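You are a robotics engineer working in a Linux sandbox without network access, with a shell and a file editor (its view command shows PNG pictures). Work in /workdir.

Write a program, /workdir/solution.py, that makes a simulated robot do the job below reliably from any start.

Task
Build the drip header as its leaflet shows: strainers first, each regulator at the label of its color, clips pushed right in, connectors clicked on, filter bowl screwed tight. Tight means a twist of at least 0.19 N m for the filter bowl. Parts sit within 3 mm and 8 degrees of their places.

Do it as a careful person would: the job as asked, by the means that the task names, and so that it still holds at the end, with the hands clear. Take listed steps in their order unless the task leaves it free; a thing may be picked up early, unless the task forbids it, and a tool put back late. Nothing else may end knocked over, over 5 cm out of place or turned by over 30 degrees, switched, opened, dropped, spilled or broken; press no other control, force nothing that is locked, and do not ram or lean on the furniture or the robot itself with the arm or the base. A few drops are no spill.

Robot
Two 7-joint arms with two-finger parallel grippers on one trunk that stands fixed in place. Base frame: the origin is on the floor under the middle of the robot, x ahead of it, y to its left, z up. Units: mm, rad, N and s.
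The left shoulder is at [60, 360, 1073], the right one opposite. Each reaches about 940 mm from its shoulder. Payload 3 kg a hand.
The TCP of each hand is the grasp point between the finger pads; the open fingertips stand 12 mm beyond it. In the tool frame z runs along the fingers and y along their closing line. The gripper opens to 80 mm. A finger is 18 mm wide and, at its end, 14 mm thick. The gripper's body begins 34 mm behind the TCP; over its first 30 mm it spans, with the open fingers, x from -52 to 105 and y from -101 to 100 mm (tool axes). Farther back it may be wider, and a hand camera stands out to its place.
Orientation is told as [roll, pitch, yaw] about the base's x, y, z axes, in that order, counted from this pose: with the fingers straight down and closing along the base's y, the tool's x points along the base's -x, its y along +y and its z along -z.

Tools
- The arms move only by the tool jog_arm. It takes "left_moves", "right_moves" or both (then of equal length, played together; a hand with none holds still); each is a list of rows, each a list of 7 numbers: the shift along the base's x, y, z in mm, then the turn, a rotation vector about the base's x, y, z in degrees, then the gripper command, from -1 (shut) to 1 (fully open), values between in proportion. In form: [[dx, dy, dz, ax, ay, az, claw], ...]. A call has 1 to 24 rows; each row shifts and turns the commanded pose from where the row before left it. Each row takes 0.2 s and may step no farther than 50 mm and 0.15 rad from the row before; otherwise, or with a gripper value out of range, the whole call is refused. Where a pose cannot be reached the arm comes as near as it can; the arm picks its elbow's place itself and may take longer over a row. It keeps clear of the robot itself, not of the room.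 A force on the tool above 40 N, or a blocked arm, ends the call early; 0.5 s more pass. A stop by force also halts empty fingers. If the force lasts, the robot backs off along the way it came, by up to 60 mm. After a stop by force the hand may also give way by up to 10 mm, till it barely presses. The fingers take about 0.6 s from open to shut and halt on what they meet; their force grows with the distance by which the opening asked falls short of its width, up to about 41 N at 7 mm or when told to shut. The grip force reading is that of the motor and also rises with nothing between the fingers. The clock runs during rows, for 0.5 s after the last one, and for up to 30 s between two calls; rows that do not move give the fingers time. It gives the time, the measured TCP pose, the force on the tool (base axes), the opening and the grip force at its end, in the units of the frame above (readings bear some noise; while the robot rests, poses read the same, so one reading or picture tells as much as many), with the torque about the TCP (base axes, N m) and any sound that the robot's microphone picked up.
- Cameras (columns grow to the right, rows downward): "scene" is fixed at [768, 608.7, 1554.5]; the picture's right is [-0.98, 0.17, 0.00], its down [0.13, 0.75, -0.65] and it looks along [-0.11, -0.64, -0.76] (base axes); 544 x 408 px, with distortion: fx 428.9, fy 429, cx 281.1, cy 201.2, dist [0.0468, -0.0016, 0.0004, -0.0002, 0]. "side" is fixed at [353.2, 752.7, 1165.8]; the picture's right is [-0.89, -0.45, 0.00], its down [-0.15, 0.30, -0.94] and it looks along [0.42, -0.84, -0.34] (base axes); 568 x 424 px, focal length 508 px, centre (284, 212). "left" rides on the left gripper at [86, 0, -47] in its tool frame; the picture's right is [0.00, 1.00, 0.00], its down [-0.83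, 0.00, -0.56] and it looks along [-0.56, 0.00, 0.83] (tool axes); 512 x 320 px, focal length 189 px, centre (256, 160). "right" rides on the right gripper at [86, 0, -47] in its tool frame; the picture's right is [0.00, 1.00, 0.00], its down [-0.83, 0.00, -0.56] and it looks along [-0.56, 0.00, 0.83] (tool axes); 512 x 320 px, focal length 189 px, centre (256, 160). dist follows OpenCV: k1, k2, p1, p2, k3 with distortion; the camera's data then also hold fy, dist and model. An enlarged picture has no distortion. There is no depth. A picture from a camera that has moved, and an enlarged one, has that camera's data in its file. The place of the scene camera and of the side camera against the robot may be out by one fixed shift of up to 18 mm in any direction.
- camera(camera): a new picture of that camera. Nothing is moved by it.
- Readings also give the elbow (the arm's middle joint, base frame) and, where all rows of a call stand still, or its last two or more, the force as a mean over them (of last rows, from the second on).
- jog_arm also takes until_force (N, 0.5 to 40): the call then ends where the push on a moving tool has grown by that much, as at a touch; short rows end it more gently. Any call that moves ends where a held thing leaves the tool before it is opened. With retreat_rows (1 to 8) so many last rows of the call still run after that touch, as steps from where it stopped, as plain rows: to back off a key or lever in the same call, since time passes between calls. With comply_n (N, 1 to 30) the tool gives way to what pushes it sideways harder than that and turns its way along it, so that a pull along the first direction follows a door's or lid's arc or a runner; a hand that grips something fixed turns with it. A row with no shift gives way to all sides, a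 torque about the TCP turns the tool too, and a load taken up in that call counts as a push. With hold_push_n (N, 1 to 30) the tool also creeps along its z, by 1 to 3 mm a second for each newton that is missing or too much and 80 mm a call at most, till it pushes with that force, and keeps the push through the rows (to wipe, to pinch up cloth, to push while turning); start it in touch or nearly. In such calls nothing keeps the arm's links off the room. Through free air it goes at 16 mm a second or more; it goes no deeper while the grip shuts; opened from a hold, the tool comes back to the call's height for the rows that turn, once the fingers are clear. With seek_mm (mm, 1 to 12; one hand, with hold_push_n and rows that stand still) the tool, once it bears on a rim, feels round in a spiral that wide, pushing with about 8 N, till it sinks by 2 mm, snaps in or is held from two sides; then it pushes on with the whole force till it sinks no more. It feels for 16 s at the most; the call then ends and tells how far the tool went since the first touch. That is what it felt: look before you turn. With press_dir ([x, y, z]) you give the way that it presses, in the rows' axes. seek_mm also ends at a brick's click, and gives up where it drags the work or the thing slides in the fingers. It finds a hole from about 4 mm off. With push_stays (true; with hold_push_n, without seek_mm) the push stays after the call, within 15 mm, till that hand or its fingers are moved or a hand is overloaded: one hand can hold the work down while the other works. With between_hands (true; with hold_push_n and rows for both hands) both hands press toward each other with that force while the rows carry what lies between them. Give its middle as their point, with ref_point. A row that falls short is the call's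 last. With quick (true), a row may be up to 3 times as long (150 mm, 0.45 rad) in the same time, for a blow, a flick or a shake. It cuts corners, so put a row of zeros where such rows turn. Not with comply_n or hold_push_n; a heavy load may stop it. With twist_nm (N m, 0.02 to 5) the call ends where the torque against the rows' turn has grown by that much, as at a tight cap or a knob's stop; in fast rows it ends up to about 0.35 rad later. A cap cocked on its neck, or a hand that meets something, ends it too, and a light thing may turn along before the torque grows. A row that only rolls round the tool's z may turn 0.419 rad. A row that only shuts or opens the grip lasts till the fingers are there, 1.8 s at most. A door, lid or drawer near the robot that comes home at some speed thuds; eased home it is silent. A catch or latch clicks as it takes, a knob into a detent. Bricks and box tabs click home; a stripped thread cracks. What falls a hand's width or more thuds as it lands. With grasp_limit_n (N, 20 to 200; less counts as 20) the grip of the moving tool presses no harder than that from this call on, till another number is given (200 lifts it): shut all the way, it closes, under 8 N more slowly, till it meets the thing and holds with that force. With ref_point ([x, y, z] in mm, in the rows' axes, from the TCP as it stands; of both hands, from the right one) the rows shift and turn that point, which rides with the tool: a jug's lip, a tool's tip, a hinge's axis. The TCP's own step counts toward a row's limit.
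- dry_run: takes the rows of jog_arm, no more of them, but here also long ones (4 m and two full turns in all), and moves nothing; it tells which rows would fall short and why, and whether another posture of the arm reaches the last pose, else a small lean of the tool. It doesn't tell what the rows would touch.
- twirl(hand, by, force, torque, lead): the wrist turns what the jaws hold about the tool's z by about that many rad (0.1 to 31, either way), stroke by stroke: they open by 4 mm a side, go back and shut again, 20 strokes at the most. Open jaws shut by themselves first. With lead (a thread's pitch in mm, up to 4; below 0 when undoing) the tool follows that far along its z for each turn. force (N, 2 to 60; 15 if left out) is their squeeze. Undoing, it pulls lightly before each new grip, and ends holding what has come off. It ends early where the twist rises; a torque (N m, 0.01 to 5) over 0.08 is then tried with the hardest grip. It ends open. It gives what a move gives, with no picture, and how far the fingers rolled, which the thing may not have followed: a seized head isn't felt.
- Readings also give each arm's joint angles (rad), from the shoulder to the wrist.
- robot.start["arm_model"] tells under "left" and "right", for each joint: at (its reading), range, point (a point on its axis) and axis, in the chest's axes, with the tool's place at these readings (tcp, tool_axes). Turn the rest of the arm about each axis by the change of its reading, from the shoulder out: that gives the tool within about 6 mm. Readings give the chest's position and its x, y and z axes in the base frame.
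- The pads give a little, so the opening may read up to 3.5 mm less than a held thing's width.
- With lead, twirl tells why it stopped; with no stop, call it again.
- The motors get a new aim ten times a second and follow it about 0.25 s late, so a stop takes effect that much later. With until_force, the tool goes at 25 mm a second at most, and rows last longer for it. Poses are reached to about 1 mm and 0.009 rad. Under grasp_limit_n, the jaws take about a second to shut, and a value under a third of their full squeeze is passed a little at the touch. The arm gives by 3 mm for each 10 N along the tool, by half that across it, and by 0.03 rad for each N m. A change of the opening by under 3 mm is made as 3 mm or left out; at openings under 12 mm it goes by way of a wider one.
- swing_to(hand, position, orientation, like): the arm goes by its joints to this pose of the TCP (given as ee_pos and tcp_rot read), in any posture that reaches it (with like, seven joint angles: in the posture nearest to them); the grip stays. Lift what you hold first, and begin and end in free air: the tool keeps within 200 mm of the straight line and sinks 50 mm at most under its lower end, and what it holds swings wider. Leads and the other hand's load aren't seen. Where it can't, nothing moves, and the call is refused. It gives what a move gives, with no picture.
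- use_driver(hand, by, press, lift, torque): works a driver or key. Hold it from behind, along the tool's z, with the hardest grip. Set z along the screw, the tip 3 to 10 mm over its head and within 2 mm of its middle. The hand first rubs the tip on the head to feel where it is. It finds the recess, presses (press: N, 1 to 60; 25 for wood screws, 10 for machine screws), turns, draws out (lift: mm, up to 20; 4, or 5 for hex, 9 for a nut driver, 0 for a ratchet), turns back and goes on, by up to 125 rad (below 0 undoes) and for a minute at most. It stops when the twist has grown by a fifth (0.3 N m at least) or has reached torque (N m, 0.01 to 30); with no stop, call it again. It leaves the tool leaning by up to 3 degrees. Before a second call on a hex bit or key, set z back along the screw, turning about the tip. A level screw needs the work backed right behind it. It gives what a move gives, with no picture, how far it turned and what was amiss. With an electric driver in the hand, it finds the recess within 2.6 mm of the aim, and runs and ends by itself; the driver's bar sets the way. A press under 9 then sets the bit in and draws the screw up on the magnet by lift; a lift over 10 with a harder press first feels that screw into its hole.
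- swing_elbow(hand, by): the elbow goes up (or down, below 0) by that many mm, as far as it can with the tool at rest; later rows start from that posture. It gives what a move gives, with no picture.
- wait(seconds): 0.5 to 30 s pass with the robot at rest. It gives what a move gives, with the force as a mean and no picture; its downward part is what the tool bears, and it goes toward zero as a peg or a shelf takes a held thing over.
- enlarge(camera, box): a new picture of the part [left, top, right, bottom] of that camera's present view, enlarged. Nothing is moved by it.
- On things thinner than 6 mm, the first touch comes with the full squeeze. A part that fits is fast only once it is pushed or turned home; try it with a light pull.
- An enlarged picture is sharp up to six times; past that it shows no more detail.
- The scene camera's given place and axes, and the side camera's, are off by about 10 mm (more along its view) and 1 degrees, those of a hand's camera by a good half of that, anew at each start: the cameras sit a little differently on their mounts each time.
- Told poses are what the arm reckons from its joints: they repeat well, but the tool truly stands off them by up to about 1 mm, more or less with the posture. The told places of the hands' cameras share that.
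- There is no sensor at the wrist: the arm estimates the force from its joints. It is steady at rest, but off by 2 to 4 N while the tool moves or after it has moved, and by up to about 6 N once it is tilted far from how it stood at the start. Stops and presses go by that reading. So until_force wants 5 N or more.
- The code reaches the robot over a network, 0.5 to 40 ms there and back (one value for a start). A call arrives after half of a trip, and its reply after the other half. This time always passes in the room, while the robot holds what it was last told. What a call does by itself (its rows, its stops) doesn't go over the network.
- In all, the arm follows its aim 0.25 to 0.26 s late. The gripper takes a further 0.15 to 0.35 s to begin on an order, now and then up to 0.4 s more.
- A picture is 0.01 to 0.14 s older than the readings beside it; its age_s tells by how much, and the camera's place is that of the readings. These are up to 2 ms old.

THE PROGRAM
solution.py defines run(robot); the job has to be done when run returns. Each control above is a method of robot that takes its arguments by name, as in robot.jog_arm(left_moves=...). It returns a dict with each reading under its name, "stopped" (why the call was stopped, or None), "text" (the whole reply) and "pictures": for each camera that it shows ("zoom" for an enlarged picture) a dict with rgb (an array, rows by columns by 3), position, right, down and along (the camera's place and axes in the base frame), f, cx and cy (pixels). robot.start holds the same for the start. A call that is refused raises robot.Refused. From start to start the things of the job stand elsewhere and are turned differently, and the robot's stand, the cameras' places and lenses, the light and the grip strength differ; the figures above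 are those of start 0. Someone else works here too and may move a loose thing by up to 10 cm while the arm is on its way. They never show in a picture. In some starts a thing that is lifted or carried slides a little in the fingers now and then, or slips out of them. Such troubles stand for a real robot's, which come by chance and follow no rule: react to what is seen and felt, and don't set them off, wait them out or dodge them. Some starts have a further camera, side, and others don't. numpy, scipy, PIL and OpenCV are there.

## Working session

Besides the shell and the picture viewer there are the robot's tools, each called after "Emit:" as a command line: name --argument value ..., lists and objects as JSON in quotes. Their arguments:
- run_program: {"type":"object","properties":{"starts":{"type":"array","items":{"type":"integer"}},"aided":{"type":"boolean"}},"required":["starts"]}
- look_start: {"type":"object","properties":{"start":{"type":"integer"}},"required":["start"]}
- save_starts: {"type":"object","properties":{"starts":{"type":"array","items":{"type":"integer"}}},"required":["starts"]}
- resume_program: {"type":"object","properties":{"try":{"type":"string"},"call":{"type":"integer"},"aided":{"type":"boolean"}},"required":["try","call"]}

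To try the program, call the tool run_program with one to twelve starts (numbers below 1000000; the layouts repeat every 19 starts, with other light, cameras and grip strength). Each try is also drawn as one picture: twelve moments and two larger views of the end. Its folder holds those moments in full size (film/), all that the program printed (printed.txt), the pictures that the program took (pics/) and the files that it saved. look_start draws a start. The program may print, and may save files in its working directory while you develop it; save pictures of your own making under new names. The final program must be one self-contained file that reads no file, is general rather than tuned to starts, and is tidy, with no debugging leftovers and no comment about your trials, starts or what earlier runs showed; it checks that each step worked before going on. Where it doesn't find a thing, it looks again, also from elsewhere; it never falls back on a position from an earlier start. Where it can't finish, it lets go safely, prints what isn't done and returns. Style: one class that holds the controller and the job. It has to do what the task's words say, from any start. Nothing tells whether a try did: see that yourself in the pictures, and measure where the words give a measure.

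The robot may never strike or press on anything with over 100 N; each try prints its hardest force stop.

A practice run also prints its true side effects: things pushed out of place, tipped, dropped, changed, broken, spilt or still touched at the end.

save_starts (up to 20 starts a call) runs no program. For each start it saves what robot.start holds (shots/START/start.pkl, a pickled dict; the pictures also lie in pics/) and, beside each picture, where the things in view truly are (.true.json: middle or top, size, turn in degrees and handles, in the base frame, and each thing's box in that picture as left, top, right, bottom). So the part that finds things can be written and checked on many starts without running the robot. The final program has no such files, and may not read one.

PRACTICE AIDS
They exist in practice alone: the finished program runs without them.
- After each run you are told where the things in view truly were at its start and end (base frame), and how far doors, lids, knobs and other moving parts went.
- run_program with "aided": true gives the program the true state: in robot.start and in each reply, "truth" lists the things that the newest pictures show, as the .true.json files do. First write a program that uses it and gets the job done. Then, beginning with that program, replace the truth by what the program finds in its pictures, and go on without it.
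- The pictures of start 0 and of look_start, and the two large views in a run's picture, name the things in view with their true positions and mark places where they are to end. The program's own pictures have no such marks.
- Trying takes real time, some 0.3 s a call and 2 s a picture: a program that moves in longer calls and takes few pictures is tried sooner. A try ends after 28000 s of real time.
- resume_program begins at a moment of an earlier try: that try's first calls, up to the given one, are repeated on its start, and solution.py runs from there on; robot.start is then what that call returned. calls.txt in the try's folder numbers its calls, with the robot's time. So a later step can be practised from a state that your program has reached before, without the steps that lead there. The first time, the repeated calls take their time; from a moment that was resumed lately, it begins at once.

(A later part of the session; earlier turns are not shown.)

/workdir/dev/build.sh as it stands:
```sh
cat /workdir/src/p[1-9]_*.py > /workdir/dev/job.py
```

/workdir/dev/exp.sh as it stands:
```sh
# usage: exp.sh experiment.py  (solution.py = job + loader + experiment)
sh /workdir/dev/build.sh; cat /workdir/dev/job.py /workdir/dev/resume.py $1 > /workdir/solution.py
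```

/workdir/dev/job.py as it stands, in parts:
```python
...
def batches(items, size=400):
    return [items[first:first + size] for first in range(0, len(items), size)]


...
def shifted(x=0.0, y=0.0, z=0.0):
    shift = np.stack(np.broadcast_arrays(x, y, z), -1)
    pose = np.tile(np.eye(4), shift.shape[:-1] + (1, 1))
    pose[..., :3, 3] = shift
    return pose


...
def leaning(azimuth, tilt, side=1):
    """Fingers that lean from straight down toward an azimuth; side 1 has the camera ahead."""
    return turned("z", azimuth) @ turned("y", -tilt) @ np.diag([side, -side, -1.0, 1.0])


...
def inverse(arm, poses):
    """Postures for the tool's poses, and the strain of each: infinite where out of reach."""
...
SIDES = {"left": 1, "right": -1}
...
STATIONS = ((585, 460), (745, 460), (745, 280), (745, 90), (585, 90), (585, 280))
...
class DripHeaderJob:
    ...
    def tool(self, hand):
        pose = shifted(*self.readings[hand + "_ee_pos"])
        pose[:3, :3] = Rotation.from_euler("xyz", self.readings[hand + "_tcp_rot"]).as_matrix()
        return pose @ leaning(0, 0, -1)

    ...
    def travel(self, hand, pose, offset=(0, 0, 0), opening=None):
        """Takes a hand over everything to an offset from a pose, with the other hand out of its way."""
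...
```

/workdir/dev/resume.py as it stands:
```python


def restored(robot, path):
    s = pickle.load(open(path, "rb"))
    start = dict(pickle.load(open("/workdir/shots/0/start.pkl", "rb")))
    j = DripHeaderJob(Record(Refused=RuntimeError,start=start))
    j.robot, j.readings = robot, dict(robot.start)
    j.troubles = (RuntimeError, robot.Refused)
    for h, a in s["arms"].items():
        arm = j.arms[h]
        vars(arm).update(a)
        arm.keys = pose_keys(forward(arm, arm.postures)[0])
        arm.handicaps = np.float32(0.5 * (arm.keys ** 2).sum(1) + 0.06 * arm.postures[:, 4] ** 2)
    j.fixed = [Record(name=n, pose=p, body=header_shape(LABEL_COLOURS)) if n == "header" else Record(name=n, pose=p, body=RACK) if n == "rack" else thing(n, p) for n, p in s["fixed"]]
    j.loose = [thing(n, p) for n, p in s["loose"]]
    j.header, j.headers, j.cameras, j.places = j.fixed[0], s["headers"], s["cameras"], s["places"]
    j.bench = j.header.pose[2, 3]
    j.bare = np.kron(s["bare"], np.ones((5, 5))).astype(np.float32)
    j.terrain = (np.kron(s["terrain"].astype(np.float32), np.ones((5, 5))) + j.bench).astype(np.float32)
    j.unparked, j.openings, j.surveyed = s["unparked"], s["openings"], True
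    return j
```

Emit:
run_program --starts '[121,108,110,115,116,129,130,131,132,133,134,135]'

```text
start 121: the program ran to its end; ended at 1360 s after 636 calls; force stops 0; side effects: none; picture: runs/056_start121/film.png
truly, at the start (base frame, mm): mesh strainer middle [577.0, 65.0, 769.0], turned 155.0 degrees; green flow regulator middle [814.0, -459.0, 777.0], turned -102.0 degrees; locking clip middle [643.0, 77.0, 749.0], turned -134.0 degrees; mesh strainer middle [751.0, 236.0, 769.0], turned -88.0 degrees; red flow regulator middle [723.0, -318.0, 781.0], turned -90.0 degrees; locking clip middle [616.0, -11.0, 749.0], turned -98.0 degrees; mesh strainer middle [613.0, 172.0, 769.0], turned -89.0 degrees; yellow flow regulator middle [864.0, -251.0, 754.0], turned -21.0 degrees; locking clip middle [588.0, -73.0, 749.0], turned 2.0 degrees; mesh strainer middle [702.0, 260.0, 769.0], turned 139.0 degrees; blue flow regulator middle [748.0, -477.0, 754.0], turned -2.0 degrees; locking clip middle [587.0, -165.0, 749.0], turned 35.0 degrees; filter screen middle [831.0, 331.0, 770.0], turned -171.0 degrees; hose connector middle [671.0, -156.0, 753.0], turned -56.0 degrees; hose connector middle [640.0, -291.0, 753.0], turned -3.0 degrees; hose connector middle [583.0, -258.0, 753.0], turned 179.0 degrees
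truly, at the end (base frame, mm): mesh strainer middle [775.0, -200.0, 813.0], turned -18.0 degrees; green flow regulator middle [774.0, -5.0, 840.0], turned -97.0 degrees; locking clip middle [762.0, -5.0, 825.0], turned -91.0 degrees; mesh strainer middle [775.0, -135.0, 813.0], turned -120.0 degrees; red flow regulator middle [775.0, -70.0, 840.0], turned 101.0 degrees; locking clip middle [762.0, -135.0, 825.0], turned -91.0 degrees; mesh strainer middle [775.0, -5.0, 813.0], turned 92.0 degrees; yellow flow regulator middle [775.0, -135.0, 840.0], turned 86.0 degrees; locking clip middle [762.0, -69.0, 825.0], turned -90.0 degrees; mesh strainer middle [775.0, -70.0, 813.0], turned -74.0 degrees; blue flow regulator middle [776.0, -200.0, 840.0], turned 177.0 degrees; locking clip middle [762.0, -199.0, 825.0], turned -90.0 degrees; filter screen middle [775.0, 85.0, 838.0], turned 128.0 degrees; hose connector middle [775.0, -70.0, 881.0], turned 79.0 degrees; hose connector middle [776.0, -200.0, 881.0], turned -159.0 degrees; hose connector middle [774.0, -5.0, 881.0], turned 122.0 degrees
Setback: the right arm was stopped: stopped in row 2 (right hand): the held thing left the tool; the commanded pose is now the measured one
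The drip header is built.

start 108: the program ran to its end; ended at 1325 s after 605 calls; force stops 0; side effects: none; picture: runs/056_start108/film.png
truly, at the start (base frame, mm): mesh strainer middle [578.0, 133.0, 769.0], turned -64.0 degrees; green flow regulator middle [845.0, -456.0, 777.0], turned 134.0 degrees; locking clip middle [655.0, 55.0, 749.0], turned -34.0 degrees; mesh strainer middle [632.0, 155.0, 769.0], turned 136.0 degrees; red flow regulator middle [723.0, -318.0, 781.0], turned -90.0 degrees; locking clip middle [640.0, -19.0, 749.0], turned -110.0 degrees; mesh strainer middle [582.0, 194.0, 769.0], turned -128.0 degrees; yellow flow regulator middle [819.0, -379.0, 777.0], turned -103.0 degrees; locking clip middle [559.0, -69.0, 749.0], turned -28.0 degrees; mesh strainer middle [679.0, 372.0, 769.0], turned 67.0 degrees; blue flow regulator middle [785.0, -496.0, 777.0], turned -10.0 degrees; locking clip middle [652.0, -172.0, 749.0], turned -57.0 degrees; filter screen middle [695.0, 229.0, 770.0], turned -127.0 degrees; hose connector middle [642.0, -287.0, 753.0], turned 54.0 degrees; hose connector middle [638.0, -352.0, 753.0], turned 6.0 degrees; hose connector middle [587.0, -485.0, 753.0], turned -18.0 degrees
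truly, at the end (base frame, mm): mesh strainer middle [774.0, -70.0, 813.0], turned 112.0 degrees; green flow regulator middle [775.0, -6.0, 840.0], turned 84.0 degrees; locking clip middle [762.0, -136.0, 825.0], turned -88.0 degrees; mesh strainer middle [775.0, -135.0, 813.0], turned -51.0 degrees; red flow regulator middle [775.0, -70.0, 840.0], turned 99.0 degrees; locking clip middle [763.0, -200.0, 825.0], turned -90.0 degrees; mesh strainer middle [775.0, -200.0, 813.0], turned -172.0 degrees; yellow flow regulator middle [775.0, -135.0, 840.0], turned -76.0 degrees; locking clip middle [762.0, -71.0, 825.0], turned -89.0 degrees; mesh strainer middle [775.0, -5.0, 813.0], turned -134.0 degrees; blue flow regulator middle [776.0, -200.0, 840.0], turned 19.0 degrees; locking clip middle [763.0, -6.0, 825.0], turned -90.0 degrees; filter screen middle [775.0, 85.0, 838.0], turned -141.0 degrees; hose connector middle [776.0, -200.0, 881.0], turned -159.0 degrees; hose connector middle [775.0, -5.0, 881.0], turned 118.0 degrees; hose connector middle [775.0, -70.0, 881.0], turned -161.0 degrees
Setback: the connector is not where it was
The drip header is built.

start 110: the program ran to its end; ended at 1503 s after 690 calls; force stops 0; side effects: none; picture: runs/056_start110/film.png
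truly, at the start (base frame, mm): mesh strainer middle [723.0, 210.0, 769.0], turned 14.0 degrees; green flow regulator middle [935.0, -224.0, 777.0], turned -35.0 degrees; locking clip middle [623.0, 234.0, 749.0], turned 10.0 degrees; mesh strainer middle [746.0, 340.0, 769.0], turned -27.0 degrees; red flow regulator middle [758.0, -113.0, 777.0], turned 36.0 degrees; locking clip middle [659.0, 157.0, 749.0], turned -78.0 degrees; mesh strainer middle [666.0, 373.0, 769.0], turned -60.0 degrees; yellow flow regulator middle [940.0, -172.0, 777.0], turned 175.0 degrees; locking clip middle [700.0, 89.0, 749.0], turned 133.0 degrees; mesh strainer middle [638.0, 528.0, 769.0], turned 104.0 degrees; blue flow regulator middle [754.0, -301.0, 761.0], turned 5.0 degrees; locking clip middle [710.0, 0.0, 749.0], turned -93.0 degrees; filter screen middle [679.0, 214.0, 770.0], turned 179.0 degrees; hose connector middle [733.0, -44.0, 753.0], turned -116.0 degrees; hose connector middle [657.0, -106.0, 753.0], turned 47.0 degrees; hose connector middle [638.0, -203.0, 753.0], turned -152.0 degrees
truly, at the end (base frame, mm): mesh strainer middle [825.0, -51.0, 813.0], turned -31.0 degrees; green flow regulator middle [825.0, 145.0, 840.0], turned -16.0 degrees; locking clip middle [812.0, 81.0, 825.0], turned -91.0 degrees; mesh strainer middle [825.0, 80.0, 813.0], turned -178.0 degrees; red flow regulator middle [825.0, 80.0, 840.0], turned 44.0 degrees; locking clip middle [813.0, 16.0, 825.0], turned -90.0 degrees; mesh strainer middle [825.0, 15.0, 813.0], turned 103.0 degrees; yellow flow regulator middle [825.0, 15.0, 840.0], turned -159.0 degrees; locking clip middle [812.0, -50.0, 825.0], turned -90.0 degrees; mesh strainer middle [825.0, 145.0, 813.0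], turned -101.0 degrees; blue flow regulator middle [825.0, -50.0, 840.0], turned 125.0 degrees; locking clip middle [812.0, 145.0, 825.0], turned -90.0 degrees; filter screen middle [825.0, 236.0, 838.0], turned -87.0 degrees; hose connector middle [825.0, -50.0, 881.0], turned 179.0 degrees; hose connector middle [825.0, 80.0, 881.0], turned 80.0 degrees; hose connector middle [825.0, 15.0, 881.0], turned 121.0 degrees
Setback: the green regulator is not where it was
Setback: the clip is not where it was
Setback: the right arm was stopped: stopped in row 6 (right hand): the held thing left the tool; the commanded pose is now the measured one
The drip header is built.

start 115: the program ran to its end; ended at 1357 s after 648 calls; force stops 0; side effects: none; picture: runs/056_start115/film.png
truly, at the start (base frame, mm): mesh strainer middle [624.0, 98.0, 769.0], turned 1.0 degrees; green flow regulator middle [694.0, -417.0, 777.0], turned 55.0 degrees; locking clip middle [686.0, 130.0, 749.0], turned 125.0 degrees; mesh strainer middle [704.0, 239.0, 769.0], turned -93.0 degrees; red flow regulator middle [773.0, -268.0, 781.0], turned -90.0 degrees; locking clip middle [692.0, 14.0, 749.0], turned 155.0 degrees; mesh strainer middle [722.0, 291.0, 769.0], turned 138.0 degrees; yellow flow regulator middle [903.0, -243.0, 777.0], turned 121.0 degrees; locking clip middle [686.0, -95.0, 749.0], turned -75.0 degrees; mesh strainer middle [677.0, 372.0, 769.0], turned 46.0 degrees; blue flow regulator middle [773.0, -332.0, 781.0], turned -90.0 degrees; locking clip middle [749.0, -120.0, 749.0], turned 9.0 degrees; filter screen middle [651.0, 231.0, 770.0], turned -72.0 degrees; hose connector middle [646.0, -170.0, 753.0], turned -40.0 degrees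; hose connector middle [649.0, -239.0, 753.0], turned 160.0 degrees; hose connector middle [703.0, -218.0, 762.0], turned -90.0 degrees
truly, at the end (base frame, mm): mesh strainer middle [825.0, -21.0, 813.0], turned -175.0 degrees; green flow regulator middle [824.0, 45.0, 840.0], turned -79.0 degrees; locking clip middle [813.0, -21.0, 825.0], turned -89.0 degrees; mesh strainer middle [825.0, -150.0, 813.0], turned -105.0 degrees; red flow regulator middle [825.0, -20.0, 840.0], turned -75.0 degrees; locking clip middle [813.0, -85.0, 825.0], turned -89.0 degrees; mesh strainer middle [826.0, -85.0, 813.0], turned -94.0 degrees; yellow flow regulator middle [826.0, -85.0, 840.0], turned 149.0 degrees; locking clip middle [812.0, -150.0, 825.0], turned -89.0 degrees; mesh strainer middle [825.0, 45.0, 813.0], turned -160.0 degrees; blue flow regulator middle [825.0, -150.0, 840.0], turned -79.0 degrees; locking clip middle [812.0, 45.0, 825.0], turned -91.0 degrees; filter screen middle [824.0, 135.0, 838.0], turned 104.0 degrees; hose connector middle [826.0, -85.0, 881.0], turned 112.0 degrees; hose connector middle [825.0, -150.0, 881.0], turned 108.0 degrees; hose connector middle [825.0, -20.0, 881.0], turned 94.0 degrees
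The drip header is built.

start 116: the program ran to its end; ended at 1560 s after 714 calls; force stops 0; side effects: none; picture: runs/056_start116/film.png
truly, at the start (base frame, mm): mesh strainer middle [661.0, 253.0, 769.0], turned 113.0 degrees; green flow regulator middle [881.0, -188.0, 777.0], turned 70.0 degrees; locking clip middle [669.0, 175.0, 749.0], turned -45.0 degrees; mesh strainer middle [573.0, 259.0, 769.0], turned -92.0 degrees; red flow regulator middle [716.0, -111.0, 777.0], turned 164.0 degrees; locking clip middle [571.0, 199.0, 749.0], turned -6.0 degrees; mesh strainer middle [670.0, 430.0, 769.0], turned -8.0 degrees; yellow flow regulator middle [787.0, -168.0, 781.0], turned -90.0 degrees; locking clip middle [648.0, 64.0, 749.0], turned -96.0 degrees; mesh strainer middle [645.0, 552.0, 769.0], turned 107.0 degrees; blue flow regulator middle [833.0, -281.0, 777.0], turned 171.0 degrees; locking clip middle [636.0, -9.0, 749.0], turned 77.0 degrees; filter screen middle [584.0, 371.0, 770.0], turned -116.0 degrees; hose connector middle [645.0, -92.0, 753.0], turned -120.0 degrees; hose connector middle [604.0, -170.0, 753.0], turned 157.0 degrees; hose connector middle [661.0, -238.0, 753.0], turned 16.0 degrees
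truly, at the end (base frame, mm): mesh strainer middle [775.0, -50.0, 813.0], turned -86.0 degrees; green flow regulator middle [774.0, 145.0, 840.0], turned 48.0 degrees; locking clip middle [763.0, -50.0, 825.0], turned -89.0 degrees; mesh strainer middle [775.0, 15.0, 813.0], turned -114.0 degrees; red flow regulator middle [776.0, 80.0, 840.0], turned 166.0 degrees; locking clip middle [763.0, 15.0, 825.0], turned -89.0 degrees; mesh strainer middle [775.0, 145.0, 813.0], turned 149.0 degrees; yellow flow regulator middle [775.0, 15.0, 840.0], turned -77.0 degrees; locking clip middle [762.0, 80.0, 825.0], turned -91.0 degrees; mesh strainer middle [776.0, 80.0, 813.0], turned -108.0 degrees; blue flow regulator middle [775.0, -49.0, 840.0], turned -174.0 degrees; locking clip middle [763.0, 145.0, 825.0], turned -90.0 degrees; filter screen middle [775.0, 236.0, 838.0], turned -76.0 degrees; hose connector middle [776.0, 80.0, 881.0], turned -19.0 degrees; hose connector middle [775.0, -49.0, 881.0], turned 44.0 degrees; hose connector middle [774.0, 145.0, 881.0], turned 66.0 degrees
Setback: the right arm was stopped: stopped in row 4 (right hand): the held thing left the tool; the commanded pose is now the measured one
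Setback: the right arm was stopped: stopped in row 5 (right hand): the held thing left the tool; the commanded pose is now the measured one
Setback: the right arm was stopped: stopped in row 9 (right hand): the held thing left the tool; the commanded pose is now the measured one
The drip header is built.

start 129: the program ran to its end; ended at 1309 s after 600 calls; force stops 0; side effects: none; picture: runs/056_start129/film.png
truly, at the start (base frame, mm): mesh strainer middle [723.0, 210.0, 769.0], turned 14.0 degrees; green flow regulator middle [935.0, -224.0, 777.0], turned -35.0 degrees; locking clip middle [623.0, 234.0, 749.0], turned 10.0 degrees; mesh strainer middle [746.0, 340.0, 769.0], turned -27.0 degrees; red flow regulator middle [758.0, -113.0, 777.0], turned 36.0 degrees; locking clip middle [659.0, 157.0, 749.0], turned -78.0 degrees; mesh strainer middle [666.0, 373.0, 769.0], turned -60.0 degrees; yellow flow regulator middle [940.0, -172.0, 777.0], turned 175.0 degrees; locking clip middle [700.0, 89.0, 749.0], turned 133.0 degrees; mesh strainer middle [638.0, 528.0, 769.0], turned 104.0 degrees; blue flow regulator middle [754.0, -301.0, 761.0], turned 5.0 degrees; locking clip middle [710.0, 0.0, 749.0], turned -93.0 degrees; filter screen middle [679.0, 214.0, 770.0], turned 179.0 degrees; hose connector middle [733.0, -44.0, 753.0], turned -116.0 degrees; hose connector middle [657.0, -106.0, 753.0], turned 47.0 degrees; hose connector middle [638.0, -203.0, 753.0], turned -152.0 degrees
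truly, at the end (base frame, mm): mesh strainer middle [825.0, -50.0, 813.0], turned -31.0 degrees; green flow regulator middle [825.0, 145.0, 840.0], turned -40.0 degrees; locking clip middle [812.0, -51.0, 825.0], turned -90.0 degrees; mesh strainer middle [826.0, 80.0, 813.0], turned -177.0 degrees; red flow regulator middle [825.0, 81.0, 840.0], turned 41.0 degrees; locking clip middle [813.0, 80.0, 825.0], turned -90.0 degrees; mesh strainer middle [825.0, 145.0, 813.0], turned 109.0 degrees; yellow flow regulator middle [825.0, 15.0, 840.0], turned -163.0 degrees; locking clip middle [813.0, 14.0, 825.0], turned -90.0 degrees; mesh strainer middle [825.0, 15.0, 813.0], turned -113.0 degrees; blue flow regulator middle [824.0, -50.0, 840.0], turned 125.0 degrees; locking clip middle [812.0, 145.0, 825.0], turned -89.0 degrees; filter screen middle [825.0, 235.0, 838.0], turned -89.0 degrees; hose connector middle [824.0, -50.0, 881.0], turned 107.0 degrees; hose connector middle [825.0, 145.0, 881.0], turned 101.0 degrees; hose connector middle [825.0, 15.0, 881.0], turned 104.0 degrees
The drip header is built.

start 130: the program ran to its end; ended at 1396 s after 630 calls; force stops 0; side effects: none; picture: runs/056_start130/film.png
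truly, at the start (base frame, mm): mesh strainer middle [641.0, 159.0, 769.0], turned 35.0 degrees; green flow regulator middle [820.0, -331.0, 777.0], turned -20.0 degrees; locking clip middle [592.0, 64.0, 749.0], turned -94.0 degrees; mesh strainer middle [645.0, 264.0, 769.0], turned 2.0 degrees; red flow regulator middle [649.0, -229.0, 754.0], turned -108.0 degrees; locking clip middle [676.0, 68.0, 749.0], turned -159.0 degrees; mesh strainer middle [753.0, 316.0, 769.0], turned 165.0 degrees; yellow flow regulator middle [787.0, -268.0, 781.0], turned -90.0 degrees; locking clip middle [646.0, -37.0, 749.0], turned -94.0 degrees; mesh strainer middle [626.0, 335.0, 769.0], turned 150.0 degrees; blue flow regulator middle [662.0, -411.0, 777.0], turned 114.0 degrees; locking clip middle [660.0, -101.0, 749.0], turned -47.0 degrees; filter screen middle [702.0, 355.0, 770.0], turned 10.0 degrees; hose connector middle [646.0, -172.0, 753.0], turned 169.0 degrees; hose connector middle [581.0, -223.0, 753.0], turned -70.0 degrees; hose connector middle [634.0, -288.0, 753.0], turned -74.0 degrees
truly, at the end (base frame, mm): mesh strainer middle [776.0, -85.0, 813.0], turned -163.0 degrees; green flow regulator middle [775.0, 45.0, 840.0], turned 15.0 degrees; locking clip middle [763.0, 45.0, 825.0], turned -90.0 degrees; mesh strainer middle [774.0, 45.0, 813.0], turned -12.0 degrees; red flow regulator middle [774.0, -20.0, 840.0], turned -7.0 degrees; locking clip middle [762.0, -151.0, 825.0], turned -89.0 degrees; mesh strainer middle [775.0, -150.0, 813.0], turned 14.0 degrees; yellow flow regulator middle [775.0, -85.0, 840.0], turned 48.0 degrees; locking clip middle [763.0, -20.0, 825.0], turned -89.0 degrees; mesh strainer middle [775.0, -19.0,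 813.0], turned -61.0 degrees; blue flow regulator middle [775.0, -150.0, 840.0], turned -56.0 degrees; locking clip middle [762.0, -86.0, 825.0], turned -90.0 degrees; filter screen middle [776.0, 135.0, 838.0], turned 166.0 degrees; hose connector middle [775.0, -150.0, 881.0], turned 80.0 degrees; hose connector middle [775.0, -20.0, 881.0], turned 60.0 degrees; hose connector middle [775.0, -85.0, 881.0], turned 79.0 degrees
The drip header is built.

start 131: the program ran to its end; ended at 1446 s after 671 calls; force stops 0; side effects: none; picture: runs/056_start131/film.png
truly, at the start (base frame, mm): mesh strainer middle [670.0, 187.0, 769.0], turned -92.0 degrees; green flow regulator middle [897.0, -260.0, 777.0], turned -61.0 degrees; locking clip middle [636.0, 239.0, 749.0], turned 96.0 degrees; mesh strainer middle [617.0, 387.0, 769.0], turned 143.0 degrees; red flow regulator middle [723.0, -168.0, 781.0], turned -90.0 degrees; locking clip middle [608.0, 170.0, 749.0], turned -40.0 degrees; mesh strainer middle [720.0, 361.0, 769.0], turned 119.0 degrees; yellow flow regulator middle [918.0, -186.0, 777.0], turned -80.0 degrees; locking clip middle [661.0, 96.0, 749.0], turned -46.0 degrees; mesh strainer middle [674.0, 426.0, 769.0], turned 26.0 degrees; blue flow regulator middle [654.0, -307.0, 777.0], turned -67.0 degrees; locking clip middle [605.0, 32.0, 749.0], turned 77.0 degrees; filter screen middle [593.0, 327.0, 770.0], turned -21.0 degrees; hose connector middle [611.0, -32.0, 753.0], turned 50.0 degrees; hose connector middle [687.0, -106.0, 762.0], turned -69.0 degrees; hose connector middle [611.0, -189.0, 753.0], turned 172.0 degrees
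truly, at the end (base frame, mm): mesh strainer middle [775.0, 14.0, 813.0], turned -101.0 degrees; green flow regulator middle [775.0, 146.0, 840.0], turned -67.0 degrees; locking clip middle [763.0, 145.0, 825.0], turned -89.0 degrees; mesh strainer middle [776.0, 80.0, 813.0], turned -61.0 degrees; red flow regulator middle [774.0, 80.0, 840.0], turned 82.0 degrees; locking clip middle [763.0, 15.0, 825.0], turned -90.0 degrees; mesh strainer middle [775.0, 145.0, 813.0], turned -52.0 degrees; yellow flow regulator middle [775.0, 15.0, 840.0], turned -38.0 degrees; locking clip middle [762.0, -50.0, 825.0], turned -89.0 degrees; mesh strainer middle [775.0, -51.0, 813.0], turned 172.0 degrees; blue flow regulator middle [775.0, -50.0, 840.0], turned 131.0 degrees; locking clip middle [762.0, 80.0, 825.0], turned -90.0 degrees; filter screen middle [774.0, 235.0, 838.0], turned -67.0 degrees; hose connector middle [775.0, -50.0, 881.0], turned 100.0 degrees; hose connector middle [775.0, 15.0, 881.0], turned -56.0 degrees; hose connector middle [774.0, 80.0, 881.0], turned 100.0 degrees
Setback: the right arm was stopped: stopped in row 4 (right hand): the held thing left the tool; the commanded pose is now the measured one
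Setback: the left arm fell short
Setback: the left arm fell short
The drip header is built.

start 132: the program ran to its end; ended at 1270 s after 587 calls; force stops 0; side effects: none; picture: runs/056_start132/film.png
truly, at the start (base frame, mm): mesh strainer middle [618.0, 127.0, 769.0], turned 78.0 degrees; green flow regulator middle [899.0, -380.0, 777.0], turned -123.0 degrees; locking clip middle [631.0, 58.0, 749.0], turned 71.0 degrees; mesh strainer middle [667.0, 114.0, 769.0], turned 20.0 degrees; red flow regulator middle [723.0, -368.0, 781.0], turned -90.0 degrees; locking clip middle [661.0, -39.0, 749.0], turned -68.0 degrees; mesh strainer middle [684.0, 171.0, 769.0], turned 158.0 degrees; yellow flow regulator middle [802.0, -315.0, 777.0], turned -167.0 degrees; locking clip middle [623.0, -122.0, 749.0], turned -135.0 degrees; mesh strainer middle [644.0, 285.0, 769.0], turned -133.0 degrees; blue flow regulator middle [723.0, -432.0, 781.0], turned -90.0 degrees; locking clip middle [637.0, -196.0, 749.0], turned 81.0 degrees; filter screen middle [633.0, 197.0, 770.0], turned -44.0 degrees; hose connector middle [666.0, -305.0, 753.0], turned -140.0 degrees; hose connector middle [593.0, -366.0, 753.0], turned -30.0 degrees; hose connector middle [662.0, -472.0, 753.0], turned 95.0 degrees
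truly, at the end (base frame, mm): mesh strainer middle [775.0, -55.0, 813.0], turned -109.0 degrees; green flow regulator middle [775.0, -55.0, 840.0], turned -102.0 degrees; locking clip middle [763.0, -121.0, 825.0], turned -90.0 degrees; mesh strainer middle [776.0, -250.0, 813.0], turned -6.0 degrees; red flow regulator middle [776.0, -120.0, 840.0], turned -90.0 degrees; locking clip middle [763.0, -250.0, 825.0], turned -90.0 degrees; mesh strainer middle [775.0, -185.0, 813.0], turned 127.0 degrees; yellow flow regulator middle [776.0, -185.0, 840.0], turned 116.0 degrees; locking clip middle [762.0, -56.0, 825.0], turned -90.0 degrees; mesh strainer middle [775.0, -120.0, 813.0], turned 24.0 degrees; blue flow regulator middle [775.0, -250.0, 840.0], turned 108.0 degrees; locking clip middle [763.0, -185.0, 825.0], turned -90.0 degrees; filter screen middle [775.0, 35.0, 838.0], turned 134.0 degrees; hose connector middle [775.0, -250.0, 881.0], turned -160.0 degrees; hose connector middle [776.0, -120.0, 881.0], turned -157.0 degrees; hose connector middle [775.0, -55.0, 881.0], turned 67.0 degrees
The drip header is built.

start 133: the program ran to its end; ended at 1491 s after 675 calls; force stops 0; side effects: none; picture: runs/056_start133/film.png
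truly, at the start (base frame, mm): mesh strainer middle [715.0, 183.0, 769.0], turned -63.0 degrees; green flow regulator middle [877.0, -457.0, 777.0], turned -88.0 degrees; locking clip middle [592.0, 121.0, 749.0], turned -57.0 degrees; mesh strainer middle [607.0, 186.0, 769.0], turned 81.0 degrees; red flow regulator middle [723.0, -318.0, 781.0], turned -90.0 degrees; locking clip middle [599.0, 5.0, 749.0], turned -123.0 degrees; mesh strainer middle [653.0, 240.0, 769.0], turned 64.0 degrees; yellow flow regulator middle [787.0, -318.0, 781.0], turned -90.0 degrees; locking clip middle [618.0, -90.0, 749.0], turned 16.0 degrees; mesh strainer middle [621.0, 308.0, 769.0], turned -49.0 degrees; blue flow regulator middle [723.0, -382.0, 781.0], turned -90.0 degrees; locking clip middle [615.0, -186.0, 749.0], turned 68.0 degrees; filter screen middle [725.0, 282.0, 770.0], turned -137.0 degrees; hose connector middle [707.0, -256.0, 753.0], turned 77.0 degrees; hose connector middle [634.0, -339.0, 753.0], turned 130.0 degrees; hose connector middle [613.0, -266.0, 753.0], turned 15.0 degrees
truly, at the end (base frame, mm): mesh strainer middle [775.0, -134.0, 813.0], turned -69.0 degrees; green flow regulator middle [775.0, -5.0, 840.0], turned -60.0 degrees; locking clip middle [763.0, -5.0, 825.0], turned -89.0 degrees; mesh strainer middle [776.0, -200.0, 813.0], turned 51.0 degrees; red flow regulator middle [775.0, -69.0, 840.0], turned -68.0 degrees; locking clip middle [762.0, -71.0, 825.0], turned -89.0 degrees; mesh strainer middle [775.0, -5.0, 813.0], turned -123.0 degrees; yellow flow regulator middle [775.0, -135.0, 840.0], turned 45.0 degrees; locking clip middle [762.0, -135.0, 825.0], turned -89.0 degrees; mesh strainer middle [775.0, -70.0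, 813.0], turned 105.0 degrees; blue flow regulator middle [776.0, -200.0, 840.0], turned 105.0 degrees; locking clip middle [762.0, -200.0, 825.0], turned -90.0 degrees; filter screen middle [774.0, 85.0, 838.0], turned 30.0 degrees; hose connector middle [776.0, -200.0, 881.0], turned -158.0 degrees; hose connector middle [775.0, -69.0, 881.0], turned 6.0 degrees; hose connector middle [775.0, -135.0, 881.0], turned 79.0 degrees
Setback: the clip is not where it was
Setback: the right arm was stopped: stopped in row 2 (right hand): the held thing left the tool; the commanded pose is now the measured one
The drip header is built.

start 134: the program ran to its end; ended at 1631 s after 764 calls; force stops 0; side effects: none; picture: runs/056_start134/film.png
truly, at the start (base frame, mm): mesh strainer middle [624.0, 98.0, 769.0], turned 1.0 degrees; green flow regulator middle [694.0, -417.0, 777.0], turned 55.0 degrees; locking clip middle [686.0, 130.0, 749.0], turned 125.0 degrees; mesh strainer middle [704.0, 239.0, 769.0], turned -93.0 degrees; red flow regulator middle [773.0, -268.0, 781.0], turned -90.0 degrees; locking clip middle [692.0, 14.0, 749.0], turned 155.0 degrees; mesh strainer middle [722.0, 291.0, 769.0], turned 138.0 degrees; yellow flow regulator middle [903.0, -243.0, 777.0], turned 121.0 degrees; locking clip middle [686.0, -95.0, 749.0], turned -75.0 degrees; mesh strainer middle [677.0, 372.0, 769.0], turned 46.0 degrees; blue flow regulator middle [773.0, -332.0, 781.0], turned -90.0 degrees; locking clip middle [749.0, -120.0, 749.0], turned 9.0 degrees; filter screen middle [651.0, 231.0, 770.0], turned -72.0 degrees; hose connector middle [646.0, -170.0, 753.0], turned -40.0 degrees; hose connector middle [649.0, -239.0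, 753.0], turned 160.0 degrees; hose connector middle [703.0, -218.0, 762.0], turned -90.0 degrees
truly, at the end (base frame, mm): mesh strainer middle [825.0, 45.0, 813.0], turned -178.0 degrees; green flow regulator middle [824.0, 44.0, 840.0], turned -120.0 degrees; locking clip middle [812.0, 45.0, 825.0], turned -90.0 degrees; mesh strainer middle [825.0, -150.0, 813.0], turned -105.0 degrees; red flow regulator middle [825.0, -20.0, 840.0], turned -73.0 degrees; locking clip middle [813.0, -19.0, 825.0], turned -91.0 degrees; mesh strainer middle [825.0, -85.0, 813.0], turned -103.0 degrees; yellow flow regulator middle [825.0, -86.0, 840.0], turned 94.0 degrees; locking clip middle [812.0, -150.0, 825.0], turned -90.0 degrees; mesh strainer middle [825.0, -20.0, 813.0], turned -154.0 degrees; blue flow regulator middle [825.0, -150.0, 840.0], turned -78.0 degrees; locking clip middle [812.0, -85.0, 825.0], turned -92.0 degrees; filter screen middle [824.0, 135.0, 838.0], turned 96.0 degrees; hose connector middle [825.0, -86.0, 881.0], turned 109.0 degrees; hose connector middle [824.0, 44.0, 881.0], turned 99.0 degrees; hose connector middle [825.0, -150.0, 881.0], turned 39.0 degrees
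Setback: the right arm was stopped: stopped in row 8 (right hand): the held thing left the tool; the commanded pose is now the measured one
Setback: the right arm was stopped: stopped in row 8 (right hand): the held thing left the tool; the commanded pose is now the measured one
The drip header is built.

start 135: the program ran to its end; ended at 1349 s after 632 calls; force stops 0; side effects: none; picture: runs/056_start135/film.png
truly, at the start (base frame, mm): mesh strainer middle [661.0, 253.0, 769.0], turned 113.0 degrees; green flow regulator middle [881.0, -188.0, 777.0], turned 70.0 degrees; locking clip middle [669.0, 175.0, 749.0], turned -45.0 degrees; mesh strainer middle [573.0, 259.0, 769.0], turned -92.0 degrees; red flow regulator middle [716.0, -111.0, 777.0], turned 164.0 degrees; locking clip middle [571.0, 199.0, 749.0], turned -6.0 degrees; mesh strainer middle [670.0, 430.0, 769.0], turned -8.0 degrees; yellow flow regulator middle [787.0, -168.0, 781.0], turned -90.0 degrees; locking clip middle [648.0, 64.0, 749.0], turned -96.0 degrees; mesh strainer middle [645.0, 552.0, 769.0], turned 107.0 degrees; blue flow regulator middle [833.0, -281.0, 777.0], turned 171.0 degrees; locking clip middle [636.0, -9.0, 749.0], turned 77.0 degrees; filter screen middle [584.0, 371.0, 770.0], turned -116.0 degrees; hose connector middle [645.0, -92.0, 753.0], turned -120.0 degrees; hose connector middle [604.0, -170.0, 753.0], turned 157.0 degrees; hose connector middle [661.0, -238.0, 753.0], turned 16.0 degrees
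truly, at the end (base frame, mm): mesh strainer middle [775.0, 15.0, 813.0], turned 96.0 degrees; green flow regulator middle [775.0, 145.0, 840.0], turned 52.0 degrees; locking clip middle [763.0, 15.0, 825.0], turned -90.0 degrees; mesh strainer middle [775.0, -50.0, 813.0], turned 69.0 degrees; red flow regulator middle [775.0, 80.0, 840.0], turned -21.0 degrees; locking clip middle [762.0, -51.0, 825.0], turned -90.0 degrees; mesh strainer middle [776.0, 79.0, 813.0], turned 144.0 degrees; yellow flow regulator middle [775.0, 15.0, 840.0], turned 177.0 degrees; locking clip middle [763.0, 81.0, 825.0], turned -90.0 degrees; mesh strainer middle [775.0, 145.0, 813.0], turned -115.0 degrees; blue flow regulator middle [775.0, -50.0, 840.0], turned -171.0 degrees; locking clip middle [763.0, 145.0, 825.0], turned -90.0 degrees; filter screen middle [775.0, 235.0, 838.0], turned -92.0 degrees; hose connector middle [775.0, 145.0, 881.0], turned 99.0 degrees; hose connector middle [775.0, -50.0, 881.0], turned 101.0 degrees; hose connector middle [775.0, 80.0, 881.0], turned 100.0 degrees
Setback: the connector is not where it was
The drip header is built.
```

```bash
cd /workdir; python3 dev/slips.py | grep ^056; grep -n -B6 -A3 "fell short" runs/056_start131/log.txt | cut -c1-220; cat dev/seated.py | head -30
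```

```text
056_start110 ins connector row 6 / 24 sighted 0 dist 100 at dx -85 dy -402 z 810 ->  [(782, -303)] [63] hx 825 True
056_start116 set clip row 4 / 9 sighted 0 dist 177 at dx -150 dy 7 z 812 ->  [(675, 125)] [57] hx 775 True
056_start116 ins connector row 5 / 5 sighted 0 dist 25 at dx -173 dy -319 z 781 ->  [] [] hx 775 True
056_start116 ins connector row 9 / 24 sighted 0 dist 132 at dx -86 dy -327 z 875 ->  [(630, -243)] [85] hx 775 True
056_start121 ins regulator row 2 / 2 sighted 0 dist 41 at dx 34 dy -454 z 828 ->  [] [] hx 775 True
056_start131 ins connector row 4 / 4 sighted 0 dist 68 at dx -91 dy -252 z 824 ->  [] [] hx 775 True
056_start133 ins connector row 2 / 2 sighted 0 dist 38 at dx -145 dy -338 z 795 ->  [(623, -331)] [13] hx 775 True
056_start134 ins connector row 8 / 24 sighted 0 dist 133 at dx -85 dy -210 z 874 ->  [(724, -63)] [103] hx 825 True
056_start134 set connector row 8 / 16 sighted 0 dist 143 at dx -115 dy -244 z 803 ->  [(707, -167)] [32] hx 825 True
131- hover [ 0.36 -0.11 -0.16] [ 0.   -0.01  0.  ] 0.4 0.82
132- hover [ 0.33 -0.17 -0.31] [ 0.   -0.01  0.  ] 0.48 0.89
133- grip 26.3 33.0
134-  stop 785.2 stopped in row 4 (right hand): the held thing left the tool; the commanded pose is now the measured one {} 4 [ 0.    0.   14.17  0.    0.    0.   -1.  ] [ 683.4 -106.9  824.5] [ 0.34  0.09 -0.94] [2.3 3.
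135-SETBACK 785.2 the right arm was stopped: stopped in row 4 (right hand): the held thing left the tool; the commanded pose is now the measured one
136- seated 1.7:-0.01/0.51 6.4:-0.13/0.43 10.7:-0.21/0.40 14.7:-0.33/0.39 [-0.14 -0.09  1.73] [-0.08  0.02  0.  ]
137:SETBACK 818.5 the left arm fell short
138- seated 2.1:-0.01/0.51 6.2:-0.15/0.42 8.8:-0.21/0.40 14.8:-0.34/0.45 [-0.23  0.14  2.11] [-0.07  0.03  0.  ]
139:SETBACK 864.9 the left arm fell short
140- seated 1.3:0.05/0.55 5.7:-0.12/0.46 8.1:-0.15/0.43 14.9:-0.27/0.40 [-0.25  0.67  1.33] [-0.05  0.03 -0.  ]
141-connector 4 [ 687. -106.  761.] 1.00 0.64/0.62 [610. -32. 752.] 0.00 0.66/0.54 [ 587. -278.  753.] 0.00 0.64/0.55 [ 610. -189.  752.] 0.00 0.62/0.54
142-bowl 1 [807. 365. 766.] 0.00 0.54/0.64
import sys,glob,re,collections,numpy as np
d=collections.defaultdict(list)
for f in sorted(sum([glob.glob(f'/workdir/runs/{r}*/log.txt') for r in sys.argv[1:]],[])):
    k=None;setback=False
    for l in open(f):
        w=l.split()
        if not w: continue
        if w[0]=='ERRAND': k='regulator' if 'regulator' in l else w[3]; setback=False
        if w[0] in('SETBACK',): setback=True
        if w[0]=='seated':
            m=re.findall(r'(-?[\d.]+):(-?[\d.]+)/([\d.]+)',l)
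            if m:
                b=max(([float(x) for x in t] for t in m),key=lambda t:t[2]+t[1]/2-abs(t[0])/100)
                d[k,setback].append(b)
for k,v in sorted(d.items(),key=str):
    v=np.array(v); print(k,len(v)); print('  gap',np.sort(v[:,0])[:3],np.sort(v[:,0])[-3:]); print('  col',np.sort(v[:,1])[:10],v[:,1].max()); print('  edg',np.sort(v[:,2])[:10],v[:,2].max())
```

```bash
cd /workdir; awk '{t=$0} /./' runs/056_start131/calls.txt | sed -n '1,3p' | cut -c1-250; grep -n -E "^ *[0-9]+ +(78[0-9]|79[0-9]|8[0-9][0-9])\." runs/056_start131/calls.txt | cut -c1-170 | head -70; python3 dev/seated.py 055 056; grep -l "fell short" runs/*/printed.txt
```

```text
1 2.2 s jog_arm
2 4.8 s jog_arm
3 9.9 s jog_arm
361:361 780.4 s jog_arm
362:362 782.1 s jog_arm
363:363 783.6 s jog_arm
364:364 785.2 s jog_arm
365:365 786.5 s jog_arm
366:366 788.4 s jog_arm
367:367 790.0 s jog_arm
368:368 791.7 s jog_arm
369:369 791.7 s enlarge
370:370 793.0 s jog_arm
371:371 793.0 s enlarge
372:372 799.2 s jog_arm
373:373 800.3 s jog_arm
374:374 805.9 s jog_arm
375:375 806.8 s jog_arm
376:376 806.8 s enlarge
377:377 812.5 s jog_arm
378:378 817.0 s jog_arm
379:379 817.7 s jog_arm
380:380 818.5 s jog_arm
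381:381 823.6 s jog_arm
382:382 829.0 s jog_arm
383:383 830.3 s jog_arm
384:384 830.3 s enlarge
385:385 831.6 s jog_arm
386:386 831.6 s enlarge
387:387 838.0 s jog_arm
388:388 839.3 s jog_arm
389:389 844.5 s jog_arm
390:390 844.5 s enlarge
391:391 846.7 s jog_arm
392:392 846.7 s enlarge
393:393 852.3 s jog_arm
394:394 858.6 s jog_arm
395:395 858.7 s enlarge
396:396 861.8 s jog_arm
397:397 864.0 s jog_arm
398:398 864.9 s jog_arm
399:399 870.4 s jog_arm
400:400 871.5 s jog_arm
401:401 877.6 s jog_arm
402:402 878.9 s jog_arm
403:403 878.9 s enlarge
404:404 881.0 s jog_arm
405:405 881.0 s enlarge
406:406 887.5 s jog_arm
407:407 888.8 s jog_arm
408:408 894.0 s jog_arm
409:409 894.0 s enlarge
410:410 899.5 s jog_arm
('bowl', False) 46
  gap [-1.4 -1.1 -1.1] [0.9 1.  1. ]
  col [0.22 0.29 0.36 0.36 0.37 0.37 0.39 0.42 0.43 0.44] 0.65
  edg [0.84 0.86 0.86 0.87 0.87 0.87 0.87 0.88 0.88 0.89] 0.97
('bowl', True) 1
  gap [4.7] [4.7]
  col [-0.24] -0.24
  edg [0.53] 0.53
('clip', False) 93
  gap [-0.5 -0.5 -0.4] [ 2.2  2.9 11.8]
  col [0.61 0.64 0.65 0.66 0.67 0.67 0.67 0.67 0.69 0.69] 0.86
  edg [0.84 0.87 0.9  0.91 0.91 0.91 0.92 0.93 0.93 0.94] 1.0
('clip', True) 2
  gap [-0.9  0.4] [-0.9  0.4]
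  col [-0.72 -0.66] -0.66
  edg [0.31 0.37] 0.37
('connector', False) 92
  gap [-1.1 -1.  -0.9] [0.8 1.1 1.1]
  col [0.6  0.62 0.62 0.62 0.63 0.63 0.64 0.64 0.64 0.64] 0.76
  edg [0.91 0.92 0.93 0.93 0.94 0.94 0.94 0.94 0.94 0.94] 0.99
('connector', True) 12
  gap [-0.9 -0.8 -0.2] [1.7 2.1 2.7]
  col [-0.89 -0.87 -0.84 -0.81 -0.8  -0.8  -0.63 -0.43 -0.3  -0.01] 0.05
  edg [0.24 0.35 0.37 0.4  0.43 0.44 0.51 0.51 0.53 0.54] 0.66
('regulator', False) 92
  gap [-1.2 -1.2 -1.1] [1.  1.  1.2]
  col [0.71 0.71 0.71 0.72 0.72 0.72 0.72 0.72 0.72 0.72] 0.83
  edg [0.85 0.85 0.85 0.86 0.87 0.87 0.87 0.87 0.87 0.88] 0.97
('regulator', True) 4
  gap [-0.8  0.   0.3] [0.  0.3 6.6]
  col [-0.73 -0.64 -0.53 -0.51] -0.51
  edg [0.4  0.45 0.48 0.51] 0.51
('screen', False) 23
  gap [0.4 0.5 0.6] [1.5 1.5 2.2]
  col [0.81 0.82 0.83 0.86 0.87 0.87 0.87 0.87 0.87 0.87] 0.88
  edg [0.86 0.89 0.89 0.9  0.9  0.91 0.91 0.92 0.92 0.92] 1.0
('strainer', False) 95
  gap [-0.4 -0.2 -0.1] [2.9 3.  4. ]
  col [0.38 0.38 0.38 0.38 0.38 0.38 0.38 0.38 0.38 0.38] 0.55
  edg [0.71 0.72 0.73 0.73 0.73 0.74 0.75 0.77 0.78 0.79] 0.96
('strainer', True) 1
  gap [10.5] [10.5]
  col [-0.47] -0.47
  edg [0.37] 0.37
runs/029_start25/printed.txt
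runs/029_start37/printed.txt
runs/030_start37/printed.txt
runs/034_start44/printed.txt
runs/056_start131/printed.txt
```

```bash
cd /workdir; cat > /tmp/e.py <<'E'


def run(robot):
    np.set_printoptions(precision=2, suppress=True, linewidth=200)
    print(robot.start["text"][:1500])
    j = restored(robot, sorted(__import__("glob").glob("/workdir/runs/056_start131/state07*.pkl"))[-1])
    print(j.arms["left"].limits)
    print(inverse(j.arms["left"], j.tool("left")[None]))
E
sh dev/exp.sh /tmp/e.py; grep ERRAND runs/056_start131/log.txt | cut -c1-170 | sed -n 8,16p
```

```text
ERRAND 521.7 insert blue regulator right 0.25 -195.0 26 [ 656.85 -307.35  785.64] [-0.34 -0.01 -0.94] [ 0.32  0.12 -0.94]
ERRAND 573.6 insert clip right 0.24 -130.0 11.6 [593.74 153.16 756.44] [ 0.37  0.44 -0.82] [ 0.57  0.   -0.82]
ERRAND 617.0 insert clip right 0.29 -195.0 11.6 [644.44  80.98 756.44] [ 0.41  0.4  -0.82] [ 0.57  0.   -0.82]
ERRAND 658.4 insert clip left 1.27 -65.0 11.6 [625.86  27.91 756.44] [-0.33  0.07 -0.94] [ 0.34  0.   -0.94]
ERRAND 708.8 insert clip left 0.27 0.0 11.6 [657.38 241.22 756.44] [-0.34 -0.04 -0.94] [ 0.34  0.   -0.94]
ERRAND 755.5 insert connector right 0.25 -130.0 26.9 [ 683.23 -106.91  756.64] [ 0.33  0.09 -0.94] [ 0.3   0.17 -0.94]
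ERRAND 942.4 insert connector left 0.27 -130.0 26.9 [ 683.4  -105.41  756.64] [ 0.34 -0.06 -0.94] [ 0.32 -0.12 -0.94]
ERRAND 1006.8 insert connector right 0.76 -65.0 26.9 [ 609.16 -194.07  756.59] [-0.09 -0.7  -0.71] [ 0.7   0.12 -0.71]
ERRAND 1054.0 insert connector right 0.74 -195.0 26.9 [606.18 -28.37 756.59] [-0.54  0.46 -0.71] [ 0.7   0.12 -0.71]
```

Emit:
resume_program --try "056_start131" --call 380

```text
start 131: the program ran to its end; ended at 818 s after 0 calls; force stops 0; side effects: none; picture: runs/057_start131/film.png
truly, at the start (base frame, mm): mesh strainer middle [670.0, 187.0, 769.0], turned -92.0 degrees; green flow regulator middle [897.0, -260.0, 777.0], turned -61.0 degrees; locking clip middle [636.0, 239.0, 749.0], turned 96.0 degrees; mesh strainer middle [617.0, 387.0, 769.0], turned 143.0 degrees; red flow regulator middle [723.0, -168.0, 781.0], turned -90.0 degrees; locking clip middle [608.0, 170.0, 749.0], turned -40.0 degrees; mesh strainer middle [720.0, 361.0, 769.0], turned 119.0 degrees; yellow flow regulator middle [918.0, -186.0, 777.0], turned -80.0 degrees; locking clip middle [661.0, 96.0, 749.0], turned -46.0 degrees; mesh strainer middle [674.0, 426.0, 769.0], turned 26.0 degrees; blue flow regulator middle [654.0, -307.0, 777.0], turned -67.0 degrees; locking clip middle [605.0, 32.0, 749.0], turned 77.0 degrees; filter screen middle [593.0, 327.0, 770.0], turned -21.0 degrees; hose connector middle [611.0, -32.0, 753.0], turned 50.0 degrees; hose connector middle [687.0, -106.0, 762.0], turned -69.0 degrees; hose connector middle [611.0, -189.0, 753.0], turned 172.0 degrees
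truly, at the end (base frame, mm): mesh strainer middle [775.0, 14.0, 813.0], turned -101.0 degrees; green flow regulator middle [774.0, 145.0, 840.0], turned -68.0 degrees; locking clip middle [763.0, 145.0, 825.0], turned -89.0 degrees; mesh strainer middle [776.0, 80.0, 813.0], turned -61.0 degrees; red flow regulator middle [775.0, 80.0, 840.0], turned 82.0 degrees; locking clip middle [763.0, 15.0, 825.0], turned -90.0 degrees; mesh strainer middle [775.0, 145.0, 813.0], turned -52.0 degrees; yellow flow regulator middle [774.0, 15.0, 840.0], turned -40.0 degrees; locking clip middle [762.0, -50.0, 825.0], turned -90.0 degrees; mesh strainer middle [775.0, -51.0, 813.0], turned 172.0 degrees; blue flow regulator middle [776.0, -50.0, 840.0], turned 131.0 degrees; locking clip middle [762.0, 80.0, 825.0], turned -90.0 degrees; filter screen middle [593.0, 327.0, 770.0], turned -21.0 degrees; hose connector middle [611.0, -32.0, 753.0], turned 50.0 degrees; hose connector middle [687.0, -106.0, 762.0], turned -52.0 degrees; hose connector middle [611.0, -189.0, 753.0], turned 172.0 degrees
time: 818.5
left_ee_pos: [781.2, 423.7, 974.5]
left_tcp_rot: [0.37, 0.527, -2.704]
left_force: [-1.3, -2.1, 2.6]
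left_wrist_torque: [0.59, 0.06, 0.04]
left_opening: 80.1
left_finger_force: 0.0
left_joint angles: [-2.176, -1.728, 1.384, 1.864, 2.227, 1.482, -3.639]
left_elbow: [305.9, 148.0, 1038.9]
left hand out of reach, approached as far as the arm can: row 1 (row 1: joint 2, 7 at its end (1 is at the shoulder); short by 1.0 mm and 0.122 rad)
right_ee_pos: [430.3, -520.1, 1059.5]
right_tcp_rot: [0.0, -0.349, 0.007]
right_force: [-1.0, 2.3, 0.4]
right_wrist_torque: [-0.3, 0.01, 0.06]
right_opening: 41.1
right_finger_force: 0.0
right_joint angles: [-0.173, -0.607, -0.286, 2.77, -0.024, 0.641, -0.428]
right_elbow: [-57.1, -362.8, 1378.1]
left joints allow a turn about the tool's z of: [0.0, -5.76]
chest position: [0.0, 0.0, 1073.2]
chest axes: [[1.0, 0.0, 0.0], [0.0, 1.0, 0.0], [0.0, 0.0, 1.0]]
[[-2.86 -1.73 -2.86  0.1  -2.86 -0.58 -3.65]
 [ 2.86  1.73  2.86  3.04  2.86  3.12  2.08]]
(array([[-0.39,  0.48,  0.34,  1.93,  0.32,  0.17, -3.24]]), array([0.17]))
```

```bash
cd /workdir; cat > /tmp/e.py <<'E'


def run(robot):
    np.set_printoptions(precision=2, suppress=True, linewidth=200)
    j = restored(robot, sorted(__import__("glob").glob("/workdir/runs/056_start131/state07*.pkl"))[-1])
    j.unparked = {"right"}
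    j.openings = {h: robot.start[h + "_opening"] for h in SIDES}
    print("start", np.array(j.readings["left_joint angles"]), j.readings["left_elbow"], inverse(j.arms["left"], j.tool("left")[None]))
    jog = j.jog
    def spy(hand, rows, **o):
        for some in batches(rows, 4):
            r = jog(hand, some, **o)
            if hand == "left": print(hand, np.array(j.readings[hand + "_joint angles"]), j.readings[hand + "_elbow"], j.tool(hand)[:3, 3], inverse(j.arms["left"], j.tool("left")[None])[0][0])
        return r
    j.jog = spy
    j.look = lambda *a: print("look")
    try:
        for x, y in STATIONS[:3]:
            j.travel("left", shifted(x + 40, y - 40, 973) @ leaning(-10 * (y > 400), 34), opening=80); print("station")
    except RuntimeError as e: print(e)
E
sh dev/exp.sh /tmp/e.py; sed -n 326,348p runs/056_start131/calls.txt | tr '\n' ';'
```

```text
326 708.8 s jog_arm;327 708.8 s enlarge;328 715.2 s jog_arm;329 716.0 s jog_arm;330 716.0 s enlarge;331 717.4 s jog_arm;332 717.4 s enlarge;333 718.8 s jog_arm;334 723.9 s jog_arm;335 725.6 s jog_arm;336 727.1 s jog_arm;337 728.2 s jog_arm;338 733.5 s jog_arm;339 734.8 s jog_arm;340 736.3 s jog_arm;341 736.3 s enlarge;342 740.4 s jog_arm;343 741.3 s jog_arm;344 742.2 s jog_arm;345 747.3 s jog_arm;346 749.0 s jog_arm;347 750.9 s jog_arm;348 752.7 s jog_arm;
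```

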